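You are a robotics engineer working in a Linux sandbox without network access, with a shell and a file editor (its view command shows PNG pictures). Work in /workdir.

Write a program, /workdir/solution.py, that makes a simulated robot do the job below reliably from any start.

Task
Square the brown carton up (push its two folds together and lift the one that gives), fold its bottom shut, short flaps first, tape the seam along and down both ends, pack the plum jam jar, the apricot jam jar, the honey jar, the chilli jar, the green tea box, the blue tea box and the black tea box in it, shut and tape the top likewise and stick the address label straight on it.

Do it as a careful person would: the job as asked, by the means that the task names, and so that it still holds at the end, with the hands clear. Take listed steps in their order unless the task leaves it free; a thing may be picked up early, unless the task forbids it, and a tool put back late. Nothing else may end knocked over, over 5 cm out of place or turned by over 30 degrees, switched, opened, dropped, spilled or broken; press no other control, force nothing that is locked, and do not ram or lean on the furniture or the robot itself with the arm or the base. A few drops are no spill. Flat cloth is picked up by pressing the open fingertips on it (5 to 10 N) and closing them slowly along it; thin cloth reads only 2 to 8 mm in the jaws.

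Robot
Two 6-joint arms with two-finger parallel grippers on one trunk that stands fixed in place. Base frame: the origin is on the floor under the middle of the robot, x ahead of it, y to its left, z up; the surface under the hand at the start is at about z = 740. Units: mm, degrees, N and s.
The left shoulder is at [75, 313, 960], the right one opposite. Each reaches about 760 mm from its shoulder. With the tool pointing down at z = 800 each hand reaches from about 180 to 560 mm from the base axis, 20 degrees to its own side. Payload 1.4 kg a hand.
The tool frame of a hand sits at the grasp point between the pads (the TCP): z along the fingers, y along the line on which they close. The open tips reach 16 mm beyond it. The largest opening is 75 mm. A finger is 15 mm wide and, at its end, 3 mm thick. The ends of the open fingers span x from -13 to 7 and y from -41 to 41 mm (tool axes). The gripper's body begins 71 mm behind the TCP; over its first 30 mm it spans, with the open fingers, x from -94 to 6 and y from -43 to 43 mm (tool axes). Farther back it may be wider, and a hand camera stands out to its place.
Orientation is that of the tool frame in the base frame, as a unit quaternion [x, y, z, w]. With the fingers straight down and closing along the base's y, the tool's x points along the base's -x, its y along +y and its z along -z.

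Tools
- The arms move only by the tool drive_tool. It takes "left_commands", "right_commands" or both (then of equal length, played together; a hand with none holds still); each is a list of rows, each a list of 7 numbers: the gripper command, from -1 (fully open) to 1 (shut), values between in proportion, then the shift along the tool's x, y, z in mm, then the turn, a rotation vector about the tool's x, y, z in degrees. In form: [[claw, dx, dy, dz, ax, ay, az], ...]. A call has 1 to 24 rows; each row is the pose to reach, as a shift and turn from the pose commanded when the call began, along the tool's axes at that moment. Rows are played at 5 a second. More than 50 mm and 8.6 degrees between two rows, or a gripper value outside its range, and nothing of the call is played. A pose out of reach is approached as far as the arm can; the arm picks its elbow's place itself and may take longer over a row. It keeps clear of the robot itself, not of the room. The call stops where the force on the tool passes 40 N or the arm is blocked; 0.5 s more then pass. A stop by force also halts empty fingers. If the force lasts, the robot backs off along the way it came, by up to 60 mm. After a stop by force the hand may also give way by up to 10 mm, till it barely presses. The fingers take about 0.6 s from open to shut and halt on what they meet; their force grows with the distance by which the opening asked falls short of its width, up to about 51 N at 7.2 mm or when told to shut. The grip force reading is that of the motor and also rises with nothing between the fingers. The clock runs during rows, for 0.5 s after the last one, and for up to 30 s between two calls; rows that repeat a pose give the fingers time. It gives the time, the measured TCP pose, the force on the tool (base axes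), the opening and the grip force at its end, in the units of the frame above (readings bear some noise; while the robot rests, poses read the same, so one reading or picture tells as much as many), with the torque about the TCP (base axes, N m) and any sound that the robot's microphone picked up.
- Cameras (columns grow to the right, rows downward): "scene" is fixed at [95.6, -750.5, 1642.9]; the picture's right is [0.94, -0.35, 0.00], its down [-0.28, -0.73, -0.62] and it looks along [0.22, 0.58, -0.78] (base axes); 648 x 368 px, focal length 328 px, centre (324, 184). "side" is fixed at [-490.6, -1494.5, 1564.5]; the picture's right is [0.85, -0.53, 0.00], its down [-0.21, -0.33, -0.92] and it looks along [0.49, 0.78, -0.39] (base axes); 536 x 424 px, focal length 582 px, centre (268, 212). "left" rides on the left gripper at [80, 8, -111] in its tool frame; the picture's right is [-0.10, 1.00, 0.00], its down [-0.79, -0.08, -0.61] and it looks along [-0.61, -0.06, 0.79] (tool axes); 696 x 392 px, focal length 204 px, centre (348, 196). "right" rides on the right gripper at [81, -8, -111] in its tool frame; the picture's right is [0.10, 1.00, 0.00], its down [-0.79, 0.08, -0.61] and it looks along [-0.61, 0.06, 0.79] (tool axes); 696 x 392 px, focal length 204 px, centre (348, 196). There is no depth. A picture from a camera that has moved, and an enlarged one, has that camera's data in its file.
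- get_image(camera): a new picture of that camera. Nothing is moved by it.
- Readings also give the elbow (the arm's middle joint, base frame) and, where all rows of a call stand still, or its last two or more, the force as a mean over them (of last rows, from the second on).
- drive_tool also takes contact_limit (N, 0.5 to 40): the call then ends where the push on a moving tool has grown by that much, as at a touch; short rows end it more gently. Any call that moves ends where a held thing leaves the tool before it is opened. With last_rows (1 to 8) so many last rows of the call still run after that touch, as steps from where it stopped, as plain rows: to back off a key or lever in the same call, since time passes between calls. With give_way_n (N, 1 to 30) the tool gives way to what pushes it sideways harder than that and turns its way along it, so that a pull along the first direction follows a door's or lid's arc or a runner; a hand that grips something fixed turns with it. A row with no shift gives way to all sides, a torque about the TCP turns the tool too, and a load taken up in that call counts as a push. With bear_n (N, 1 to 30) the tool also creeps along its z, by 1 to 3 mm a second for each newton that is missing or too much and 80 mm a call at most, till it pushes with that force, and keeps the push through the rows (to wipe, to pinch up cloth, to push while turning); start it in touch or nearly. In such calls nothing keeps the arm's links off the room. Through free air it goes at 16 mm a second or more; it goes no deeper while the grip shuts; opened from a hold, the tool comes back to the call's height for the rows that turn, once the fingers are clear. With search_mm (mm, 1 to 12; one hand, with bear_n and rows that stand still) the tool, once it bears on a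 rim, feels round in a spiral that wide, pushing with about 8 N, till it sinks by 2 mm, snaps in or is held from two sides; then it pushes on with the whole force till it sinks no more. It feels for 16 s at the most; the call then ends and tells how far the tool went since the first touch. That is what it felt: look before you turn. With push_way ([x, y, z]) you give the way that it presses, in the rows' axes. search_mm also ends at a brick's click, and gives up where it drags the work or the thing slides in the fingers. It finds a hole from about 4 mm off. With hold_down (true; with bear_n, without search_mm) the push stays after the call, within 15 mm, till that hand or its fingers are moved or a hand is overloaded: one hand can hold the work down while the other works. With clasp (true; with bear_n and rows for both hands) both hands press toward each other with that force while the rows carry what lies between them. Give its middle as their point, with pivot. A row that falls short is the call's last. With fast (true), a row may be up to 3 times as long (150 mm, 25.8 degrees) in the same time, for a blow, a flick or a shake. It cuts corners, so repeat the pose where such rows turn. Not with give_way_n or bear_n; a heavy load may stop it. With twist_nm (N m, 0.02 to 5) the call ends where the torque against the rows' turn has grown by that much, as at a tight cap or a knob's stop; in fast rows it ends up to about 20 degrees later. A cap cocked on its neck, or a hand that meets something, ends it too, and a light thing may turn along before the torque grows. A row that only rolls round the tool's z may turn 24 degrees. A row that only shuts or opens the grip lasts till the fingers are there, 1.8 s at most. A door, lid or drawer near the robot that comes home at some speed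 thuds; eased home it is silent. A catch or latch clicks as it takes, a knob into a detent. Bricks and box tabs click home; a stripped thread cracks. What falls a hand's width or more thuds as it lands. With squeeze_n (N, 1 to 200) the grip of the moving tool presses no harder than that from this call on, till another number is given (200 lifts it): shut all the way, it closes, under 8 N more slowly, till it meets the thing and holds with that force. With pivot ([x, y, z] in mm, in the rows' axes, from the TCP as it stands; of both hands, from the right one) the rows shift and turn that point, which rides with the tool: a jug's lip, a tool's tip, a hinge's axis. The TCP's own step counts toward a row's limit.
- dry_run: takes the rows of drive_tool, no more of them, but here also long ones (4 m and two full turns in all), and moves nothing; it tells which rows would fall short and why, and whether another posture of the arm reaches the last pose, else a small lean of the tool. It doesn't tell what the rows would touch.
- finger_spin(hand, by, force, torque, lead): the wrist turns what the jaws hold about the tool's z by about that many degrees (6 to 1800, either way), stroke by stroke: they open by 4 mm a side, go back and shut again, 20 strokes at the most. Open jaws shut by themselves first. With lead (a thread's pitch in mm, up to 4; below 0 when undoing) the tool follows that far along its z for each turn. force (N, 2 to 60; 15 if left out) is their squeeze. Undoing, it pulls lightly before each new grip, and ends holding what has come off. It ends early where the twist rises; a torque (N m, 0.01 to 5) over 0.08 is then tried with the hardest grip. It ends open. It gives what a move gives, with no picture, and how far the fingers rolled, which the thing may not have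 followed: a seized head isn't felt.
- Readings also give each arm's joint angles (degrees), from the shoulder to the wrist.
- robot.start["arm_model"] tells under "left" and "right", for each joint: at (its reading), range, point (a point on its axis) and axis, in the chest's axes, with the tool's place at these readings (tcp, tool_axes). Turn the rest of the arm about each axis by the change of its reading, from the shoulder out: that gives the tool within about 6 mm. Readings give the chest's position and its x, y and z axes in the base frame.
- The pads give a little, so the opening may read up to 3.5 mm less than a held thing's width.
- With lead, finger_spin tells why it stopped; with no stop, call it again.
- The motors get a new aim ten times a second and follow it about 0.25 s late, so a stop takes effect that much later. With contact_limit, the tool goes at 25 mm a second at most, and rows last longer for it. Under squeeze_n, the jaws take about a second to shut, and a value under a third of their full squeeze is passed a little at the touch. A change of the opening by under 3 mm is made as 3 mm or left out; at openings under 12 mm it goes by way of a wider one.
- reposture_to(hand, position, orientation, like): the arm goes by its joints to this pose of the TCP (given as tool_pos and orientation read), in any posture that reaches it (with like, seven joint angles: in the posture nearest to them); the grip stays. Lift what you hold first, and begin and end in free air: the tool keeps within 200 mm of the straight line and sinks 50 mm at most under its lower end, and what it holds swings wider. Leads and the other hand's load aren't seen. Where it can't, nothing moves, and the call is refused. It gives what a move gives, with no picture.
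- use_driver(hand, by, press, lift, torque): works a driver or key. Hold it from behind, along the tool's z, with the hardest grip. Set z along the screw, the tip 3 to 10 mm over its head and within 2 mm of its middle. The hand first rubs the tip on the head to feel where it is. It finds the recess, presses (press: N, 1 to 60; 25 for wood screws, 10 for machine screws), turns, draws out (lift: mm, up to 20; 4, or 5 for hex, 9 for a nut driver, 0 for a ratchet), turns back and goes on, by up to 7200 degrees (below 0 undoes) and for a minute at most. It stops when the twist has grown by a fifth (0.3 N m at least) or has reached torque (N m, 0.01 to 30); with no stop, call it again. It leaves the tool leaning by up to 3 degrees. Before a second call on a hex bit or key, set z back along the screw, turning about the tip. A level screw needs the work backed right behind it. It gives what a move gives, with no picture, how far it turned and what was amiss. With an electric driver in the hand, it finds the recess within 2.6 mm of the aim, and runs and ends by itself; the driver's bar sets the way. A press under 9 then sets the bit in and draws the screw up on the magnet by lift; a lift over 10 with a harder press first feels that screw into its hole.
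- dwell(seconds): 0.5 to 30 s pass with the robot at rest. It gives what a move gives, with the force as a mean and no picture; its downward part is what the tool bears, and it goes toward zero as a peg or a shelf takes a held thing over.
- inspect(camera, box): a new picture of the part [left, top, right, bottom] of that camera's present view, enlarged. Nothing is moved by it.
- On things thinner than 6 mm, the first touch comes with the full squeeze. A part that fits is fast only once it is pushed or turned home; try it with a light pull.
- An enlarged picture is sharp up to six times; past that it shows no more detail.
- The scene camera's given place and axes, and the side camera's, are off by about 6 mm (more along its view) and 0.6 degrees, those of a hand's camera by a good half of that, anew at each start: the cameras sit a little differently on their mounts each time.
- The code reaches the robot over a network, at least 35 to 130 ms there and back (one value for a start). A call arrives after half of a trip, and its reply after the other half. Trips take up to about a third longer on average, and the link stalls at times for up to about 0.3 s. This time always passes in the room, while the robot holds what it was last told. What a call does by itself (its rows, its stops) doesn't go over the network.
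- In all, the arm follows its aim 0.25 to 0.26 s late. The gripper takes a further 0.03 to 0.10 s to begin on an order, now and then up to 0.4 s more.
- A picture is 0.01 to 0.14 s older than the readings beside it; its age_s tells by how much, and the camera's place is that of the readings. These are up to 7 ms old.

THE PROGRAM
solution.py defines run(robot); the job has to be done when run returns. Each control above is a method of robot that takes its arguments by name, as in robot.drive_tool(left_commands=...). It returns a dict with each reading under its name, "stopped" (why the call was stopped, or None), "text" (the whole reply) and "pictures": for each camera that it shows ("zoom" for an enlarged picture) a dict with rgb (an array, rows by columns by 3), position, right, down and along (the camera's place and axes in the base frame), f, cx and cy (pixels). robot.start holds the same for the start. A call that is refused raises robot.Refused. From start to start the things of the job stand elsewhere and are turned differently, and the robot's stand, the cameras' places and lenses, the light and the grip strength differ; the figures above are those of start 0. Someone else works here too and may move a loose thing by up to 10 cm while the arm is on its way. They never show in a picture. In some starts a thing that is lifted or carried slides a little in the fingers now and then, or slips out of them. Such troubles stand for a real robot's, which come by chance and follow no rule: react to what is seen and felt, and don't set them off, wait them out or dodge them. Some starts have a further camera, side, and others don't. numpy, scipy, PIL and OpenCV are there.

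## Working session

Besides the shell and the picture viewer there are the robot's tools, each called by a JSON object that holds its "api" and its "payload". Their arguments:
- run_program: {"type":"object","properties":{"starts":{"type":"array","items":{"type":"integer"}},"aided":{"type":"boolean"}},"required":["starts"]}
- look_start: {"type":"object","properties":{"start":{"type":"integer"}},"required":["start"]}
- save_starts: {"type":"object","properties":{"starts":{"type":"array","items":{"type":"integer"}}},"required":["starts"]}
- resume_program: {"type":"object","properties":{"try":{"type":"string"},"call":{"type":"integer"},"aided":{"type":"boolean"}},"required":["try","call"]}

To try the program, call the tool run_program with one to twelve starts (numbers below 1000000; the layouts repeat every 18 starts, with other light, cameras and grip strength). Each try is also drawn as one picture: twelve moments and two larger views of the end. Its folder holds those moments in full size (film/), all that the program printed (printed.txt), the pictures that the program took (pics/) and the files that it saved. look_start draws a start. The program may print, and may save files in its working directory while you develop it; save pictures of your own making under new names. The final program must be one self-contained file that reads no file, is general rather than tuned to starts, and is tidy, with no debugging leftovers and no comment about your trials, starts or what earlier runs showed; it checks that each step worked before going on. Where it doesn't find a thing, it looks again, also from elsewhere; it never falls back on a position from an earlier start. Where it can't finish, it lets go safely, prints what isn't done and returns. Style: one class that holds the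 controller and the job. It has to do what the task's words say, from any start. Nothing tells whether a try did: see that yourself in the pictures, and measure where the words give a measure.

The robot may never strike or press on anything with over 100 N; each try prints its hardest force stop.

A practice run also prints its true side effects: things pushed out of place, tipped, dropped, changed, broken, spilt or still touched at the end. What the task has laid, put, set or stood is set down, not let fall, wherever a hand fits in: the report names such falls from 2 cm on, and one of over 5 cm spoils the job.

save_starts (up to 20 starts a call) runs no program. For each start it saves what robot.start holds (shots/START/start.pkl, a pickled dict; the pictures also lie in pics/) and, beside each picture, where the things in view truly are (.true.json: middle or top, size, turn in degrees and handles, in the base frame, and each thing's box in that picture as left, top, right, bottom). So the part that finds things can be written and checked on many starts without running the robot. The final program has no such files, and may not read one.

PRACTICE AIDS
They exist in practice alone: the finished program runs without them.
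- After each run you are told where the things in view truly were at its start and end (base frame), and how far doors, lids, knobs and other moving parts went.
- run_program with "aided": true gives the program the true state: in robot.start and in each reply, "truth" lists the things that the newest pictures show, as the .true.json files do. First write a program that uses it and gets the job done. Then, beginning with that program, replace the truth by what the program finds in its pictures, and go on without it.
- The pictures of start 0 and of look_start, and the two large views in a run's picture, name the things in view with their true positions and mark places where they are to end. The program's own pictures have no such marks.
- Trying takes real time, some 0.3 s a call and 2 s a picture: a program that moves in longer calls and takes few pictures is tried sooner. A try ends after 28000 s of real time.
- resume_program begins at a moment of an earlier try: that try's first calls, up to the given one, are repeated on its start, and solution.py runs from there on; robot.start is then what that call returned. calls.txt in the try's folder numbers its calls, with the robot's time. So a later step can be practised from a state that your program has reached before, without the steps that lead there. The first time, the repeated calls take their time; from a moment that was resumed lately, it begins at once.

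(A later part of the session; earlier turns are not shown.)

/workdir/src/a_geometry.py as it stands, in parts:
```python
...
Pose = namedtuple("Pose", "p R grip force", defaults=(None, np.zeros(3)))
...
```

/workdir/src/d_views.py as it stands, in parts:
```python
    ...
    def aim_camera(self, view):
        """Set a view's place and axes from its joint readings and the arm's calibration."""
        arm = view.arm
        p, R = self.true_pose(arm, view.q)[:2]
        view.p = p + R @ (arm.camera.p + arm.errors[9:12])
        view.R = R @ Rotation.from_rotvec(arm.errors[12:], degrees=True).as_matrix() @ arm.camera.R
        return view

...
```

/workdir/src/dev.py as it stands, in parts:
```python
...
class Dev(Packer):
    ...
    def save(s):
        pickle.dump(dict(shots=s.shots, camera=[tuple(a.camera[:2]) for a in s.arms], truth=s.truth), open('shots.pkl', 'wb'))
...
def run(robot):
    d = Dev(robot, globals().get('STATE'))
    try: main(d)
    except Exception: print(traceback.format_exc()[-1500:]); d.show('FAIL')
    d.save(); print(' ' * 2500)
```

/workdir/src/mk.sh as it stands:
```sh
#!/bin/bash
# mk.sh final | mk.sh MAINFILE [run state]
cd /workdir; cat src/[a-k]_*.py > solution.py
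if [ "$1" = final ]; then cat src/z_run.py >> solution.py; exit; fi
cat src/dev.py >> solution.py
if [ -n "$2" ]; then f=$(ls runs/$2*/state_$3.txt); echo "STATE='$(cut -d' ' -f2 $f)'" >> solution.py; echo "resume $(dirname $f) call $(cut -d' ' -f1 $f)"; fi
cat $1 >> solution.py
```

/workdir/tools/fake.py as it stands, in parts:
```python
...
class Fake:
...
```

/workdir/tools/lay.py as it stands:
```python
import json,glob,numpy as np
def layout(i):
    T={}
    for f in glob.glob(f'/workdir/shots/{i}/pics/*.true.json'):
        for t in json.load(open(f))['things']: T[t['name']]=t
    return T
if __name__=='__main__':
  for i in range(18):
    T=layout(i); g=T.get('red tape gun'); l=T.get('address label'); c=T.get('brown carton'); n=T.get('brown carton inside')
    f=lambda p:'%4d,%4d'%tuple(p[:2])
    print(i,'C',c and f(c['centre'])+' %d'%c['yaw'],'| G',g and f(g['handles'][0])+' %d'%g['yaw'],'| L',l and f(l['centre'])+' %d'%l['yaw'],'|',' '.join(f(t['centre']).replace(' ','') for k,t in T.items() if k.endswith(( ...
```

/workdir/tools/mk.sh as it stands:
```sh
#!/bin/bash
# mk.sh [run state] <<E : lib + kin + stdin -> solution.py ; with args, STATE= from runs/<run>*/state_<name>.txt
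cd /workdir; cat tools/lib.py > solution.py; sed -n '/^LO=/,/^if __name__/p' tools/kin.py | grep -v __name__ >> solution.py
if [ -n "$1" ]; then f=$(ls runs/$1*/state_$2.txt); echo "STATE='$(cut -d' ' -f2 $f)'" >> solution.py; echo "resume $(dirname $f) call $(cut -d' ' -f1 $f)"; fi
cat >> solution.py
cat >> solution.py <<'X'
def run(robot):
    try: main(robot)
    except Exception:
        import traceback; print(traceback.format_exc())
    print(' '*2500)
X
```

{"api": "run_program", "payload": {"starts": [18,19,20,21,22,23], "aided": true}}

```text
start 18: the program ran to its end; ended at 145 s after 76 calls; force stops 0; side effects: none; picture: runs/063_start18/film.png
truly, at the start (base frame, mm): brown carton middle [340.0, -42.0, 742.0], turned -74.0 degrees; plum jam jar middle [339.0, 149.0, 771.0], turned -44.0 degrees; brown carton inside top [297.0, -54.0, 828.0], turned -74.0 degrees; apricot jam jar middle [302.0, 310.0, 771.0], turned 149.0 degrees; honey jar middle [528.0, 222.0, 771.0], turned 53.0 degrees; chilli jar middle [422.0, 285.0, 771.0], turned -80.0 degrees; green tea box middle [441.0, 155.0, 774.0], turned -108.0 degrees; blue tea box middle [619.0, 256.0, 774.0], turned 93.0 degrees; black tea box middle [574.0, 5.0, 774.0], turned -152.0 degrees; address label middle [339.0, -589.0, 815.0], turned -91.0 degrees; brown carton left bottom flap middle [244.0, -33.0, 749.0], turned to 0.0 degrees (shut 90.0, open 0.0); brown carton front bottom flap middle [249.0, -68.0, 742.0], turned to 0.0 degrees (shut 90.0, open 0.0); brown carton left wall middle [330.0, -8.0, 749.0], turned to 2.0 degrees (shut 90.0, open 0.0); yellow t-shirt middle [418.0, 593.0, 777.0], its own corners (two of the hem, then the upper outer ends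) [[423.0, 514.0, 746.0], [415.0, 586.0, 746.0], [517.0, 642.0, 746.0], [341.0, 538.0, 746.0]], the middle of its top edge [441.0, 677.0, 750.0], 21% lying open; brown carton back bottom flap middle [296.0, -231.0, 752.0], turned to 0.0 degrees (shut 90.0, open 0.0); washing basket middle [428.0, 590.0, 780.0], turned 0.0 degrees
truly, at the end (base frame, mm): plum jam jar middle [339.0, 149.0, 771.0], turned -44.0 degrees; brown carton inside top [297.0, -54.0, 828.0], turned -74.0 degrees; apricot jam jar middle [302.0, 310.0, 771.0], turned 149.0 degrees; honey jar middle [528.0, 222.0, 771.0], turned 53.0 degrees; chilli jar middle [422.0, 285.0, 771.0], turned -80.0 degrees; green tea box middle [441.0, 155.0, 774.0], turned -108.0 degrees; blue tea box middle [619.0, 256.0, 774.0], turned 93.0 degrees; black tea box middle [574.0, 5.0, 774.0], turned -152.0 degrees; address label middle [339.0, -589.0, 815.0], turned -91.0 degrees; brown carton right bottom flap middle [309.0, -264.0, 745.0], turned to -0.0 degrees (shut 90.0, open 0.0); brown carton back bottom flap middle [296.0, -231.0, 752.0], turned to 0.0 degrees (shut 90.0, open 0.0); brown carton right wall middle [396.0, -240.0, 745.0], turned to 2.0 degrees (shut 90.0, open 0.0); brown carton back wall middle [386.0, -206.0, 752.0], turned to 178.0 degrees (shut 90.0, open 0.0); red tape gun middle [446.0, -397.0, 769.0], turned 8.0 degrees; brown carton back top flap middle [476.0, -180.0, 752.0], turned to 0.0 degrees (shut 90.0, open 0.0); label feeder middle [365.0, -590.0, 777.0], turned -91.0 degrees
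truly, parts that move: brown carton left bottom flap turns from 90 (shut) to 0 (open) degrees: 0 at the start, 0 to 0 on the way, 0 at the end; brown carton front bottom flap turns from 90 (shut) to 0 (open) degrees: 0 at the start, 0 to 0 on the way, 0 at the end; brown carton left wall turns from 90 (shut) to 0 (open) degrees: 2 at the start, 2 to 2 on the way, 2 at the end; brown carton back bottom flap turns from 90 (shut) to 0 (open) degrees: 0 at the start, 0 to 0 on the way, 0 at the end; brown carton right bottom flap turns from 90 (shut) to 0 (open) degrees: -0 at the start, -0 to -0 on the way, -0 at the end; brown carton right wall turns from 90 (shut) to 0 (open) degrees: 2 at the start, 2 to 2 on the way, 2 at the end; brown carton back wall turns from 90 (shut) to 0 (open) degrees: 178 at the start, 178 to 178 on the way, 178 at the end; brown carton back top flap turns from 90 (shut) to 0 (open) degrees: 0 at the start, 0 to 0 on the way, 0 at the end

start 19: the program ran to its end; ended at 134 s after 74 calls; force stops 0; side effects: none; picture: runs/063_start19/film.png
truly, at the start (base frame, mm): brown carton middle [363.0, 170.0, 742.0], turned -90.0 degrees; plum jam jar middle [213.0, 329.0, 771.0], turned -35.0 degrees; brown carton inside top [318.0, 170.0, 828.0], turned -90.0 degrees; apricot jam jar middle [521.0, 484.0, 771.0], turned 170.0 degrees; honey jar middle [236.0, 524.0, 771.0], turned -123.0 degrees; chilli jar middle [415.0, 521.0, 771.0], turned 153.0 degrees; green tea box middle [472.0, 347.0, 774.0], turned -115.0 degrees; blue tea box middle [248.0, 419.0, 774.0], turned 156.0 degrees; black tea box middle [352.0, 324.0, 774.0], turned 82.0 degrees; address label middle [413.0, -355.0, 815.0], turned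 -90.0 degrees; brown carton back bottom flap middle [269.0, 0.0, 752.0], turned to 0.0 degrees (shut 90.0, open 0.0); brown carton right bottom flap middle [273.0, -35.0, 745.0], turned to -0.0 degrees (shut 90.0, open 0.0); brown carton back wall middle [363.0, 0.0, 752.0], turned to 178.0 degrees (shut 90.0, open 0.0); brown carton right wall middle [363.0, -35.0, 745.0], turned to 2.0 degrees (shut 90.0, open 0.0); brown carton front bottom flap middle [269.0, 170.0, 742.0], turned to 0.0 degrees (shut 90.0, open 0.0); brown carton back top flap middle [457.0, 0.0, 752.0], turned to 0.0 degrees (shut 90.0, open 0.0)
truly, at the end (base frame, mm): brown carton middle [363.0, 170.0, 742.0], turned -90.0 degrees; plum jam jar middle [213.0, 329.0, 771.0], turned -35.0 degrees; brown carton inside top [318.0, 170.0, 828.0], turned -90.0 degrees; apricot jam jar middle [521.0, 484.0, 771.0], turned 170.0 degrees; honey jar middle [236.0, 524.0, 771.0], turned -123.0 degrees; chilli jar middle [415.0, 521.0, 771.0], turned 153.0 degrees; green tea box middle [472.0, 347.0, 774.0], turned -115.0 degrees; blue tea box middle [248.0, 419.0, 774.0], turned 156.0 degrees; black tea box middle [352.0, 324.0, 774.0], turned 82.0 degrees; address label middle [413.0, -355.0, 815.0], turned -90.0 degrees; label feeder middle [439.0, -355.0, 777.0], turned -90.0 degrees; brown carton left bottom flap middle [273.0, 205.0, 749.0], turned to 0.0 degrees (shut 90.0, open 0.0); red tape gun middle [377.0, -212.0, 769.0], turned 0.0 degrees; brown carton left wall middle [363.0, 205.0, 749.0], turned to 2.0 degrees (shut 90.0, open 0.0); brown carton front bottom flap middle [269.0, 170.0, 742.0], turned to 0.0 degrees (shut 90.0, open 0.0); brown carton left top flap middle [453.0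, 205.0, 749.0], turned to 0.0 degrees (shut 90.0, open 0.0)
truly, parts that move: brown carton back bottom flap turns from 90 (shut) to 0 (open) degrees: 0 at the start, 0 to 0 on the way, 0 at the end; brown carton right bottom flap turns from 90 (shut) to 0 (open) degrees: -0 at the start, -0 to -0 on the way, -0 at the end; brown carton back wall turns from 90 (shut) to 0 (open) degrees: 178 at the start, 178 to 178 on the way, 178 at the end; brown carton right wall turns from 90 (shut) to 0 (open) degrees: 2 at the start, 2 to 2 on the way, 2 at the end; brown carton front bottom flap turns from 90 (shut) to 0 (open) degrees: 0 at the start, 0 to 0 on the way, 0 at the end; brown carton back top flap turns from 90 (shut) to 0 (open) degrees: 0 at the start, 0 to 0 on the way, 0 at the end; brown carton left bottom flap turns from 90 (shut) to 0 (open) degrees: 0 at the start, 0 to 0 on the way, 0 at the end; brown carton left wall turns from 90 (shut) to 0 (open) degrees: 2 at the start, 2 to 2 on the way, 2 at the end

start 20: the program ran to its end; ended at 142 s after 74 calls; force stops 0; side effects: none; picture: runs/063_start20/film.png
truly, at the start (base frame, mm): brown carton middle [463.0, 120.0, 742.0], turned -90.0 degrees; plum jam jar middle [420.0, 466.0, 771.0], turned -136.0 degrees; brown carton inside top [418.0, 120.0, 828.0], turned -90.0 degrees; apricot jam jar middle [299.0, 348.0, 771.0], turned 68.0 degrees; honey jar middle [637.0, 310.0, 771.0], turned -25.0 degrees; chilli jar middle [461.0, 327.0, 771.0], turned 172.0 degrees; green tea box middle [546.0, 477.0, 774.0], turned -180.0 degrees; blue tea box middle [309.0, 432.0, 774.0], turned -3.0 degrees; black tea box middle [541.0, 305.0, 774.0], turned 89.0 degrees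; address label middle [513.0, -405.0, 815.0], turned -90.0 degrees; brown carton back bottom flap middle [369.0, -50.0, 752.0], turned to 0.0 degrees (shut 90.0, open 0.0); brown carton front bottom flap middle [369.0, 120.0, 742.0], turned to 0.0 degrees (shut 90.0, open 0.0); brown carton left bottom flap middle [373.0, 155.0, 749.0], turned to 0.0 degrees (shut 90.0, open 0.0); brown carton back wall middle [463.0, -50.0, 752.0], turned to 178.0 degrees (shut 90.0, open 0.0); brown carton left wall middle [463.0, 155.0, 749.0], turned to 2.0 degrees (shut 90.0, open 0.0); brown carton left top flap middle [553.0, 155.0, 749.0], turned to 0.0 degrees (shut 90.0, open 0.0)
truly, at the end (base frame, mm): brown carton middle [463.0, 120.0, 742.0], turned -90.0 degrees; plum jam jar middle [420.0, 466.0, 771.0], turned -136.0 degrees; brown carton inside top [418.0, 120.0, 828.0], turned -90.0 degrees; apricot jam jar middle [299.0, 348.0, 771.0], turned 68.0 degrees; honey jar middle [637.0, 310.0, 771.0], turned -25.0 degrees; chilli jar middle [461.0, 327.0, 771.0], turned 172.0 degrees; green tea box middle [546.0, 477.0, 774.0], turned -180.0 degrees; blue tea box middle [309.0, 432.0, 774.0], turned -3.0 degrees; black tea box middle [541.0, 305.0, 774.0], turned 89.0 degrees; address label middle [513.0, -405.0, 815.0], turned -90.0 degrees; brown carton left bottom flap middle [373.0, 155.0, 749.0], turned to 0.0 degrees (shut 90.0, open 0.0); red tape gun middle [477.0, -262.0, 769.0], turned 0.0 degrees; brown carton front bottom flap middle [369.0, 120.0, 742.0], turned to 0.0 degrees (shut 90.0, open 0.0); label feeder middle [539.0, -405.0, 777.0], turned -90.0 degrees; brown carton left wall middle [463.0, 155.0, 749.0], turned to 2.0 degrees (shut 90.0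, open 0.0); brown carton right bottom flap middle [373.0, -85.0, 745.0], turned to -0.0 degrees (shut 90.0, open 0.0)
truly, parts that move: brown carton back bottom flap turns from 90 (shut) to 0 (open) degrees: 0 at the start, 0 to 0 on the way, 0 at the end; brown carton front bottom flap turns from 90 (shut) to 0 (open) degrees: 0 at the start, 0 to 0 on the way, 0 at the end; brown carton left bottom flap turns from 90 (shut) to 0 (open) degrees: 0 at the start, 0 to 0 on the way, 0 at the end; brown carton back wall turns from 90 (shut) to 0 (open) degrees: 178 at the start, 178 to 178 on the way, 178 at the end; brown carton left wall turns from 90 (shut) to 0 (open) degrees: 2 at the start, 2 to 2 on the way, 2 at the end; brown carton left top flap turns from 90 (shut) to 0 (open) degrees: 0 at the start, 0 to 0 on the way, 0 at the end; brown carton right bottom flap turns from 90 (shut) to 0 (open) degrees: -0 at the start, -0 to -0 on the way, -0 at the end; brown carton right wall turns from 90 (shut) to 0 (open) degrees: 2 at the start, 2 to 2 on the way, 2 at the end

start 21: the program ran to its end; ended at 146 s after 75 calls; force stops 0; side effects: none; picture: runs/063_start21/film.png
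truly, at the start (base frame, mm): brown carton middle [433.0, 60.0, 742.0], turned -69.0 degrees; plum jam jar middle [577.0, 293.0, 771.0], turned -9.0 degrees; brown carton inside top [391.0, 44.0, 828.0], turned -69.0 degrees; apricot jam jar middle [368.0, 267.0, 771.0], turned -163.0 degrees; honey jar middle [648.0, 29.0, 771.0], turned -112.0 degrees; chilli jar middle [445.0, 300.0, 771.0], turned 47.0 degrees; green tea box middle [702.0, 288.0, 774.0], turned 160.0 degrees; blue tea box middle [409.0, 434.0, 774.0], turned -131.0 degrees; black tea box middle [600.0, 419.0, 774.0], turned -43.0 degrees; address label middle [502.0, -470.0, 815.0], turned -82.0 degrees; brown carton front bottom flap middle [346.0, 26.0, 742.0], turned to 0.0 degrees (shut 90.0, open 0.0); brown carton left bottom flap middle [336.0, 60.0, 749.0], turned to 0.0 degrees (shut 90.0, open 0.0); brown carton back bottom flap middle [408.0, -132.0, 752.0], turned to 0.0 degrees (shut 90.0, open 0.0); brown carton left wall middle [420.0, 93.0, 749.0], turned to 2.0 degrees (shut 90.0, open 0.0); brown carton right bottom flap middle [424.0, -163.0, 745.0], turned to -0.0 degrees (shut 90.0, open 0.0); brown carton left top flap middle [504.0, 126.0, 749.0], turned to 0.0 degrees (shut 90.0, open 0.0)
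truly, at the end (base frame, mm): brown carton middle [433.0, 60.0, 742.0], turned -69.0 degrees; plum jam jar middle [577.0, 293.0, 771.0], turned -9.0 degrees; brown carton inside top [391.0, 44.0, 828.0], turned -69.0 degrees; apricot jam jar middle [368.0, 267.0, 771.0], turned -163.0 degrees; honey jar middle [648.0, 29.0, 771.0], turned -112.0 degrees; chilli jar middle [445.0, 300.0, 771.0], turned 47.0 degrees; green tea box middle [702.0, 288.0, 774.0], turned 160.0 degrees; blue tea box middle [409.0, 434.0, 774.0], turned -131.0 degrees; black tea box middle [600.0, 419.0, 774.0], turned -43.0 degrees; address label middle [502.0, -470.0, 815.0], turned -82.0 degrees; red tape gun middle [494.0, -275.0, 769.0], turned -10.0 degrees; brown carton right bottom flap middle [424.0, -163.0, 745.0], turned to -0.0 degrees (shut 90.0, open 0.0); brown carton back bottom flap middle [408.0, -132.0, 752.0], turned to 0.0 degrees (shut 90.0, open 0.0); label feeder middle [528.0, -467.0, 777.0], turned -82.0 degrees; brown carton left wall middle [420.0, 93.0, 749.0], turned to 2.0 degrees (shut 90.0, open 0.0); brown carton left bottom flap middle [336.0, 60.0, 749.0], turned to 0.0 degrees (shut 90.0, open 0.0)
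truly, parts that move: brown carton front bottom flap turns from 90 (shut) to 0 (open) degrees: 0 at the start, 0 to 0 on the way, 0 at the end; brown carton left bottom flap turns from 90 (shut) to 0 (open) degrees: 0 at the start, 0 to 0 on the way, 0 at the end; brown carton back bottom flap turns from 90 (shut) to 0 (open) degrees: 0 at the start, 0 to 0 on the way, 0 at the end; brown carton left wall turns from 90 (shut) to 0 (open) degrees: 2 at the start, 2 to 2 on the way, 2 at the end; brown carton right bottom flap turns from 90 (shut) to 0 (open) degrees: -0 at the start, -0 to -0 on the way, -0 at the end; brown carton left top flap turns from 90 (shut) to 0 (open) degrees: 0 at the start, 0 to 0 on the way, 0 at the end; brown carton back wall turns from 90 (shut) to 0 (open) degrees: 178 at the start, 178 to 178 on the way, 178 at the end; brown carton back top flap turns from 90 (shut) to 0 (open) degrees: 0 at the start, 0 to 0 on the way, 0 at the end

start 22: the program ran to its end; ended at 164 s after 78 calls; force stops 0; side effects: none; picture: runs/063_start22/film.png
truly, at the start (base frame, mm): brown carton middle [352.0, 58.0, 742.0], turned -67.0 degrees; plum jam jar middle [350.0, 286.0, 771.0], turned -109.0 degrees; brown carton inside top [311.0, 40.0, 828.0], turned -67.0 degrees; apricot jam jar middle [279.0, 425.0, 771.0], turned -159.0 degrees; honey jar middle [551.0, 308.0, 771.0], turned 141.0 degrees; chilli jar middle [605.0, 230.0, 771.0], turned -18.0 degrees; green tea box middle [581.0, 392.0, 774.0], turned -6.0 degrees; blue tea box middle [441.0, 355.0, 774.0], turned -159.0 degrees; black tea box middle [453.0, 469.0, 774.0], turned -180.0 degrees; address label middle [576.0, -469.0, 815.0], turned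 -109.0 degrees; brown carton front bottom flap middle [266.0, 21.0, 742.0], turned to 0.0 degrees (shut 90.0, open 0.0); brown carton left bottom flap middle [256.0, 55.0, 749.0], turned to 0.0 degrees (shut 90.0, open 0.0); brown carton back bottom flap middle [331.0, -135.0, 752.0], turned to 0.0 degrees (shut 90.0, open 0.0); brown carton left wall middle [339.0, 90.0, 749.0], turned to 2.0 degrees (shut 90.0, open 0.0); brown carton back wall middle [418.0, -99.0, 752.0], turned to 178.0 degrees (shut 90.0, open 0.0); brown carton right bottom flap middle [348.0, -166.0, 745.0], turned to -0.0 degrees (shut 90.0, open 0.0)
truly, at the end (base frame, mm): brown carton middle [352.0, 58.0, 742.0], turned -67.0 degrees; plum jam jar middle [350.0, 286.0, 771.0], turned -109.0 degrees; brown carton inside top [311.0, 40.0, 828.0], turned -67.0 degrees; apricot jam jar middle [279.0, 425.0, 771.0], turned -159.0 degrees; honey jar middle [551.0, 308.0, 771.0], turned 141.0 degrees; chilli jar middle [605.0, 230.0, 771.0], turned -18.0 degrees; green tea box middle [581.0, 392.0, 774.0], turned -6.0 degrees; blue tea box middle [441.0, 355.0, 774.0], turned -159.0 degrees; black tea box middle [453.0, 469.0, 774.0], turned -180.0 degrees; address label middle [576.0, -469.0, 815.0], turned -109.0 degrees; red tape gun middle [425.0, -286.0, 769.0], turned 4.0 degrees; brown carton right bottom flap middle [348.0, -166.0, 745.0], turned to -0.0 degrees (shut 90.0, open 0.0); brown carton back bottom flap middle [331.0, -135.0, 752.0], turned to 0.0 degrees (shut 90.0, open 0.0); brown carton left top flap middle [422.0, 125.0, 749.0], turned to 0.0 degrees (shut 90.0, open 0.0); brown carton left wall middle [339.0, 90.0, 749.0], turned to 2.0 degrees (shut 90.0, open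 0.0); brown carton back wall middle [418.0, -99.0, 752.0], turned to 178.0 degrees (shut 90.0, open 0.0)
truly, parts that move: brown carton front bottom flap turns from 90 (shut) to 0 (open) degrees: 0 at the start, 0 to 0 on the way, 0 at the end; brown carton left bottom flap turns from 90 (shut) to 0 (open) degrees: 0 at the start, 0 to 0 on the way, 0 at the end; brown carton back bottom flap turns from 90 (shut) to 0 (open) degrees: 0 at the start, 0 to 0 on the way, 0 at the end; brown carton left wall turns from 90 (shut) to 0 (open) degrees: 2 at the start, 2 to 2 on the way, 2 at the end; brown carton back wall turns from 90 (shut) to 0 (open) degrees: 178 at the start, 178 to 178 on the way, 178 at the end; brown carton right bottom flap turns from 90 (shut) to 0 (open) degrees: -0 at the start, -0 to -0 on the way, -0 at the end; brown carton left top flap turns from 90 (shut) to 0 (open) degrees: 0 at the start, 0 to 0 on the way, 0 at the end; brown carton back top flap turns from 90 (shut) to 0 (open) degrees: 0 at the start, 0 to 0 on the way, 0 at the end

start 23: the program ran to its end; ended at 140 s after 74 calls; force stops 0; side effects: none; picture: runs/063_start23/film.png
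truly, at the start (base frame, mm): brown carton middle [422.0, 103.0, 742.0], turned -85.0 degrees; plum jam jar middle [363.0, 280.0, 771.0], turned -54.0 degrees; brown carton inside top [378.0, 100.0, 828.0], turned -85.0 degrees; apricot jam jar middle [374.0, 532.0, 771.0], turned -110.0 degrees; honey jar middle [360.0, 376.0, 771.0], turned 129.0 degrees; chilli jar middle [446.0, 463.0, 771.0], turned 93.0 degrees; green tea box middle [550.0, 292.0, 774.0], turned -44.0 degrees; blue tea box middle [444.0, 362.0, 774.0], turned 90.0 degrees; black tea box middle [555.0, 452.0, 774.0], turned -94.0 degrees; address label middle [466.0, -423.0, 815.0], turned -110.0 degrees; brown carton front bottom flap middle [329.0, 95.0, 742.0], turned to 0.0 degrees (shut 90.0, open 0.0); brown carton left bottom flap middle [330.0, 131.0, 749.0], turned to 0.0 degrees (shut 90.0, open 0.0); brown carton back bottom flap middle [343.0, -74.0, 752.0], turned to 0.0 degrees (shut 90.0, open 0.0); brown carton left wall middle [419.0, 138.0, 749.0], turned to 2.0 degrees (shut 90.0, open 0.0); brown carton back wall middle [437.0, -66.0, 752.0], turned to 178.0 degrees (shut 90.0, open 0.0); brown carton left top flap middle [509.0, 146.0, 749.0], turned to 0.0 degrees (shut 90.0, open 0.0)
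truly, at the end (base frame, mm): brown carton middle [422.0, 103.0, 742.0], turned -85.0 degrees; plum jam jar middle [363.0, 280.0, 771.0], turned -54.0 degrees; brown carton inside top [378.0, 100.0, 828.0], turned -85.0 degrees; apricot jam jar middle [374.0, 532.0, 771.0], turned -110.0 degrees; honey jar middle [360.0, 376.0, 771.0], turned 129.0 degrees; chilli jar middle [446.0, 463.0, 771.0], turned 93.0 degrees; green tea box middle [550.0, 292.0, 774.0], turned -44.0 degrees; blue tea box middle [444.0, 362.0, 774.0], turned 90.0 degrees; black tea box middle [555.0, 452.0, 774.0], turned -94.0 degrees; address label middle [466.0, -423.0, 815.0], turned -110.0 degrees; brown carton left bottom flap middle [330.0, 131.0, 749.0], turned to 0.0 degrees (shut 90.0, open 0.0); label feeder middle [490.0, -432.0, 777.0], turned -110.0 degrees; red tape gun middle [482.0, -252.0, 769.0], turned 3.0 degrees; brown carton left wall middle [419.0, 138.0, 749.0], turned to 2.0 degrees (shut 90.0, open 0.0); brown carton right bottom flap middle [350.0, -108.0, 745.0], turned to -0.0 degrees (shut 90.0, open 0.0); brown carton front bottom flap middle [329.0, 95.0, 742.0], turned to 0.0 degrees (shut 90.0, open 0.0)
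truly, parts that move: brown carton front bottom flap turns from 90 (shut) to 0 (open) degrees: 0 at the start, 0 to 0 on the way, 0 at the end; brown carton left bottom flap turns from 90 (shut) to 0 (open) degrees: 0 at the start, 0 to 0 on the way, 0 at the end; brown carton back bottom flap turns from 90 (shut) to 0 (open) degrees: 0 at the start, 0 to 0 on the way, 0 at the end; brown carton left wall turns from 90 (shut) to 0 (open) degrees: 2 at the start, 2 to 2 on the way, 2 at the end; brown carton back wall turns from 90 (shut) to 0 (open) degrees: 178 at the start, 178 to 178 on the way, 178 at the end; brown carton left top flap turns from 90 (shut) to 0 (open) degrees: 0 at the start, 0 to 0 on the way, 0 at the end; brown carton right bottom flap turns from 90 (shut) to 0 (open) degrees: -0 at the start, -0 to -0 on the way, -0 at the end; brown carton back top flap turns from 90 (shut) to 0 (open) degrees: 0 at the start, 0 to 0 on the way, 0 at the end
```

```bash
cd /workdir; for r in $(ls -dt runs/*/ | head -6); do echo $r; grep -v '^ *$' $r/printed.txt | cut -c1-150 | grep -v ' end t' | tail -8; done
```

```text
runs/063_start21/
[29] cal t=55 r p=[429.1  17.  912. ] e=[-0.9  1.4 -2.8] r=[-0.7  0.5  0.6] F=[-0.7 -0.5 -0.6] w=0.0 q=[ 41  46  54  76 105 102]
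[62] cal t=118 l p=[333.3  -1.3 889. ] e=[-0.7  0.8 -1.4] r=[ 0.7 -0.  -0.4] F=[ 1.6 -2.9 -0.3] w=0.0 q=[  68   20  123   13  131 -103]
runs/063_start20/
[29] cal t=51 r p=[377.7 -16.1 883. ] e=[-1.3  0.4 -1. ] r=[-0.1  0.1  0.3] F=[ 1.9  1.4 -0.4] w=0.0 q=[ 37  10 132  -1  92 105]
[61] cal t=116 l p=[332.9  54.6 887.4] e=[-0.   2.2 -2.3] r=[-0.1  0.3  0.8] F=[ 1.6 -1.7 -0.3] w=0.0 q=[  64   11  136    7  129 -105]
runs/063_start22/
[30] cal t=54 r p=[368.3 -93.2 875.2] e=[0.6 0.6 0.1] r=[ 0.3 -0.1  0.1] F=[-1.9  1.6  1.4] w=0.0 q=[  30    7  125   28   68 -109]
[65] cal t=129 l p=[353.8 -56.4 905.6] e=[-0.6  0.2  2.7] r=[-0.2 -0.3 -0.2] F=[-1.9  2.8 -0.8] w=0.0 q=[ 52  41  64  74 107 109]
runs/063_start18/
[29] cal t=53 r p=[ 283.4 -139.3  889.8] e=[ 0.7 -0.7  0.6] r=[ 0.3  0.1 -0.1] F=[1.7 0.3 0.3] w=0.0 q=[ 58 -12 147  26 113 -97]
[64] cal t=121 l p=[323.4 -27.2 877.6] e=[-0.6  1.1 -3.7] r=[0.6 0.3 0.2] F=[ 2.8 -0.1 -0.7] w=0.0 q=[ 39  14 132  -3  72 105]
runs/063_start23/
[29] cal t=52 r p=[395.3  54.7 910. ] e=[-1.   1.  -5.3] r=[-0.5  0.6  0.1] F=[ 0.4  0.3 -1.1] w=0.0 q=[ 47  47  52  79 106 110]
[61] cal t=109 l p=[371.6 107.4 868.3] e=[-2.2  0.  -2.3] r=[ 0.1  0.2 -0.4] F=[ 2.3 -0.3 -1.1] w=0.0 q=[ 14   9 145  -9  62 108]
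runs/063_start19/
[29] cal t=48 r p=[376.3  15.  876. ] e=[ 2.1 -0.7  2.1] r=[ 0.4 -0.2 -0.4] F=[-3.7 -1.7  0. ] w=0.0 q=[  41   27   96   43   64 -105]
[62] cal t=110 l p=[271.   80.3 899.1] e=[-0.1 -0.5 -0.8] r=[-0.2  0.   0.2] F=[ 1.2 -1.6 -1.2] w=0.0 q=[  71    2  134   36  123 -100]
```

```bash
cd /workdir
cat > tools/data.py <<'E'
import sys,pickle,glob,numpy as np; sys.path.insert(0,'/workdir'); sys.path.insert(0,'/workdir/tools')
from fake import *
from PIL import Image
def load(run,calibrated=False):
    D=pickle.load(open(f'/workdir/runs/{run}/shots.pkl','rb')); files=[f for f in sorted(glob.glob(f'/workdir/runs/{run}/pics/*.png')) if '/000_' not in f]
    files=files[-len(D['shots']):]
    d=Dev(Fake(int(run.split('start')[1])%18)); d.truth=D['truth']
    for a,c in zip(d.arms,D['camera']): a.camera=Pose(*c)
    V=[]
    for s,f in zip(D['shots'],files):
        if calibrated:
            for a,e in zip(d.arms,s['errors']): a.errors=e
        v=SimpleNamespace(arm=getattr(d,s['hand']),q=s['q'],f=s['f'],middle=s['middle'],rgb=np.asarray(Image.open(f).convert('RGB')),robot=[(getattr(d,n),q,w) for n,q,w in s['robot']],tag=s['tag'],s=s,file=f)
        V.append(d.aim_camera(v))
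    return d,V
def mont(ims,cols,scale,out='/workdir/view/a.png'):
    ims=[Image.fromarray(i if i.dtype==np.uint8 else (np.clip(i,0,1)*255).astype('uint8')).convert('RGB') for i in ims]; w,h=int(ims[0].width*scale),int(ims[0].height*scale)
    M=Image.new('RGB',(w*cols,h*-(-len(ims)//cols)))
    for k,i in enumerate(ims): M.paste(i.resize((w,h),Image.LANCZOS),(k%cols*w,k//cols*h))
    M.save(out)
E
cat > /tmp/t2.py <<'E'
import sys; sys.path.insert(0,'/workdir/tools')
from data import *
ims=[]
for s in range(18,24):
    d,V=load(f'063_start{s}'); print(len(V)); ims+=[V[k].rgb for k in(0,5,15,30)]
mont(ims,4,.55)
E
python3 /tmp/t2.py
```

```text
34
34
34
34
34
34
```

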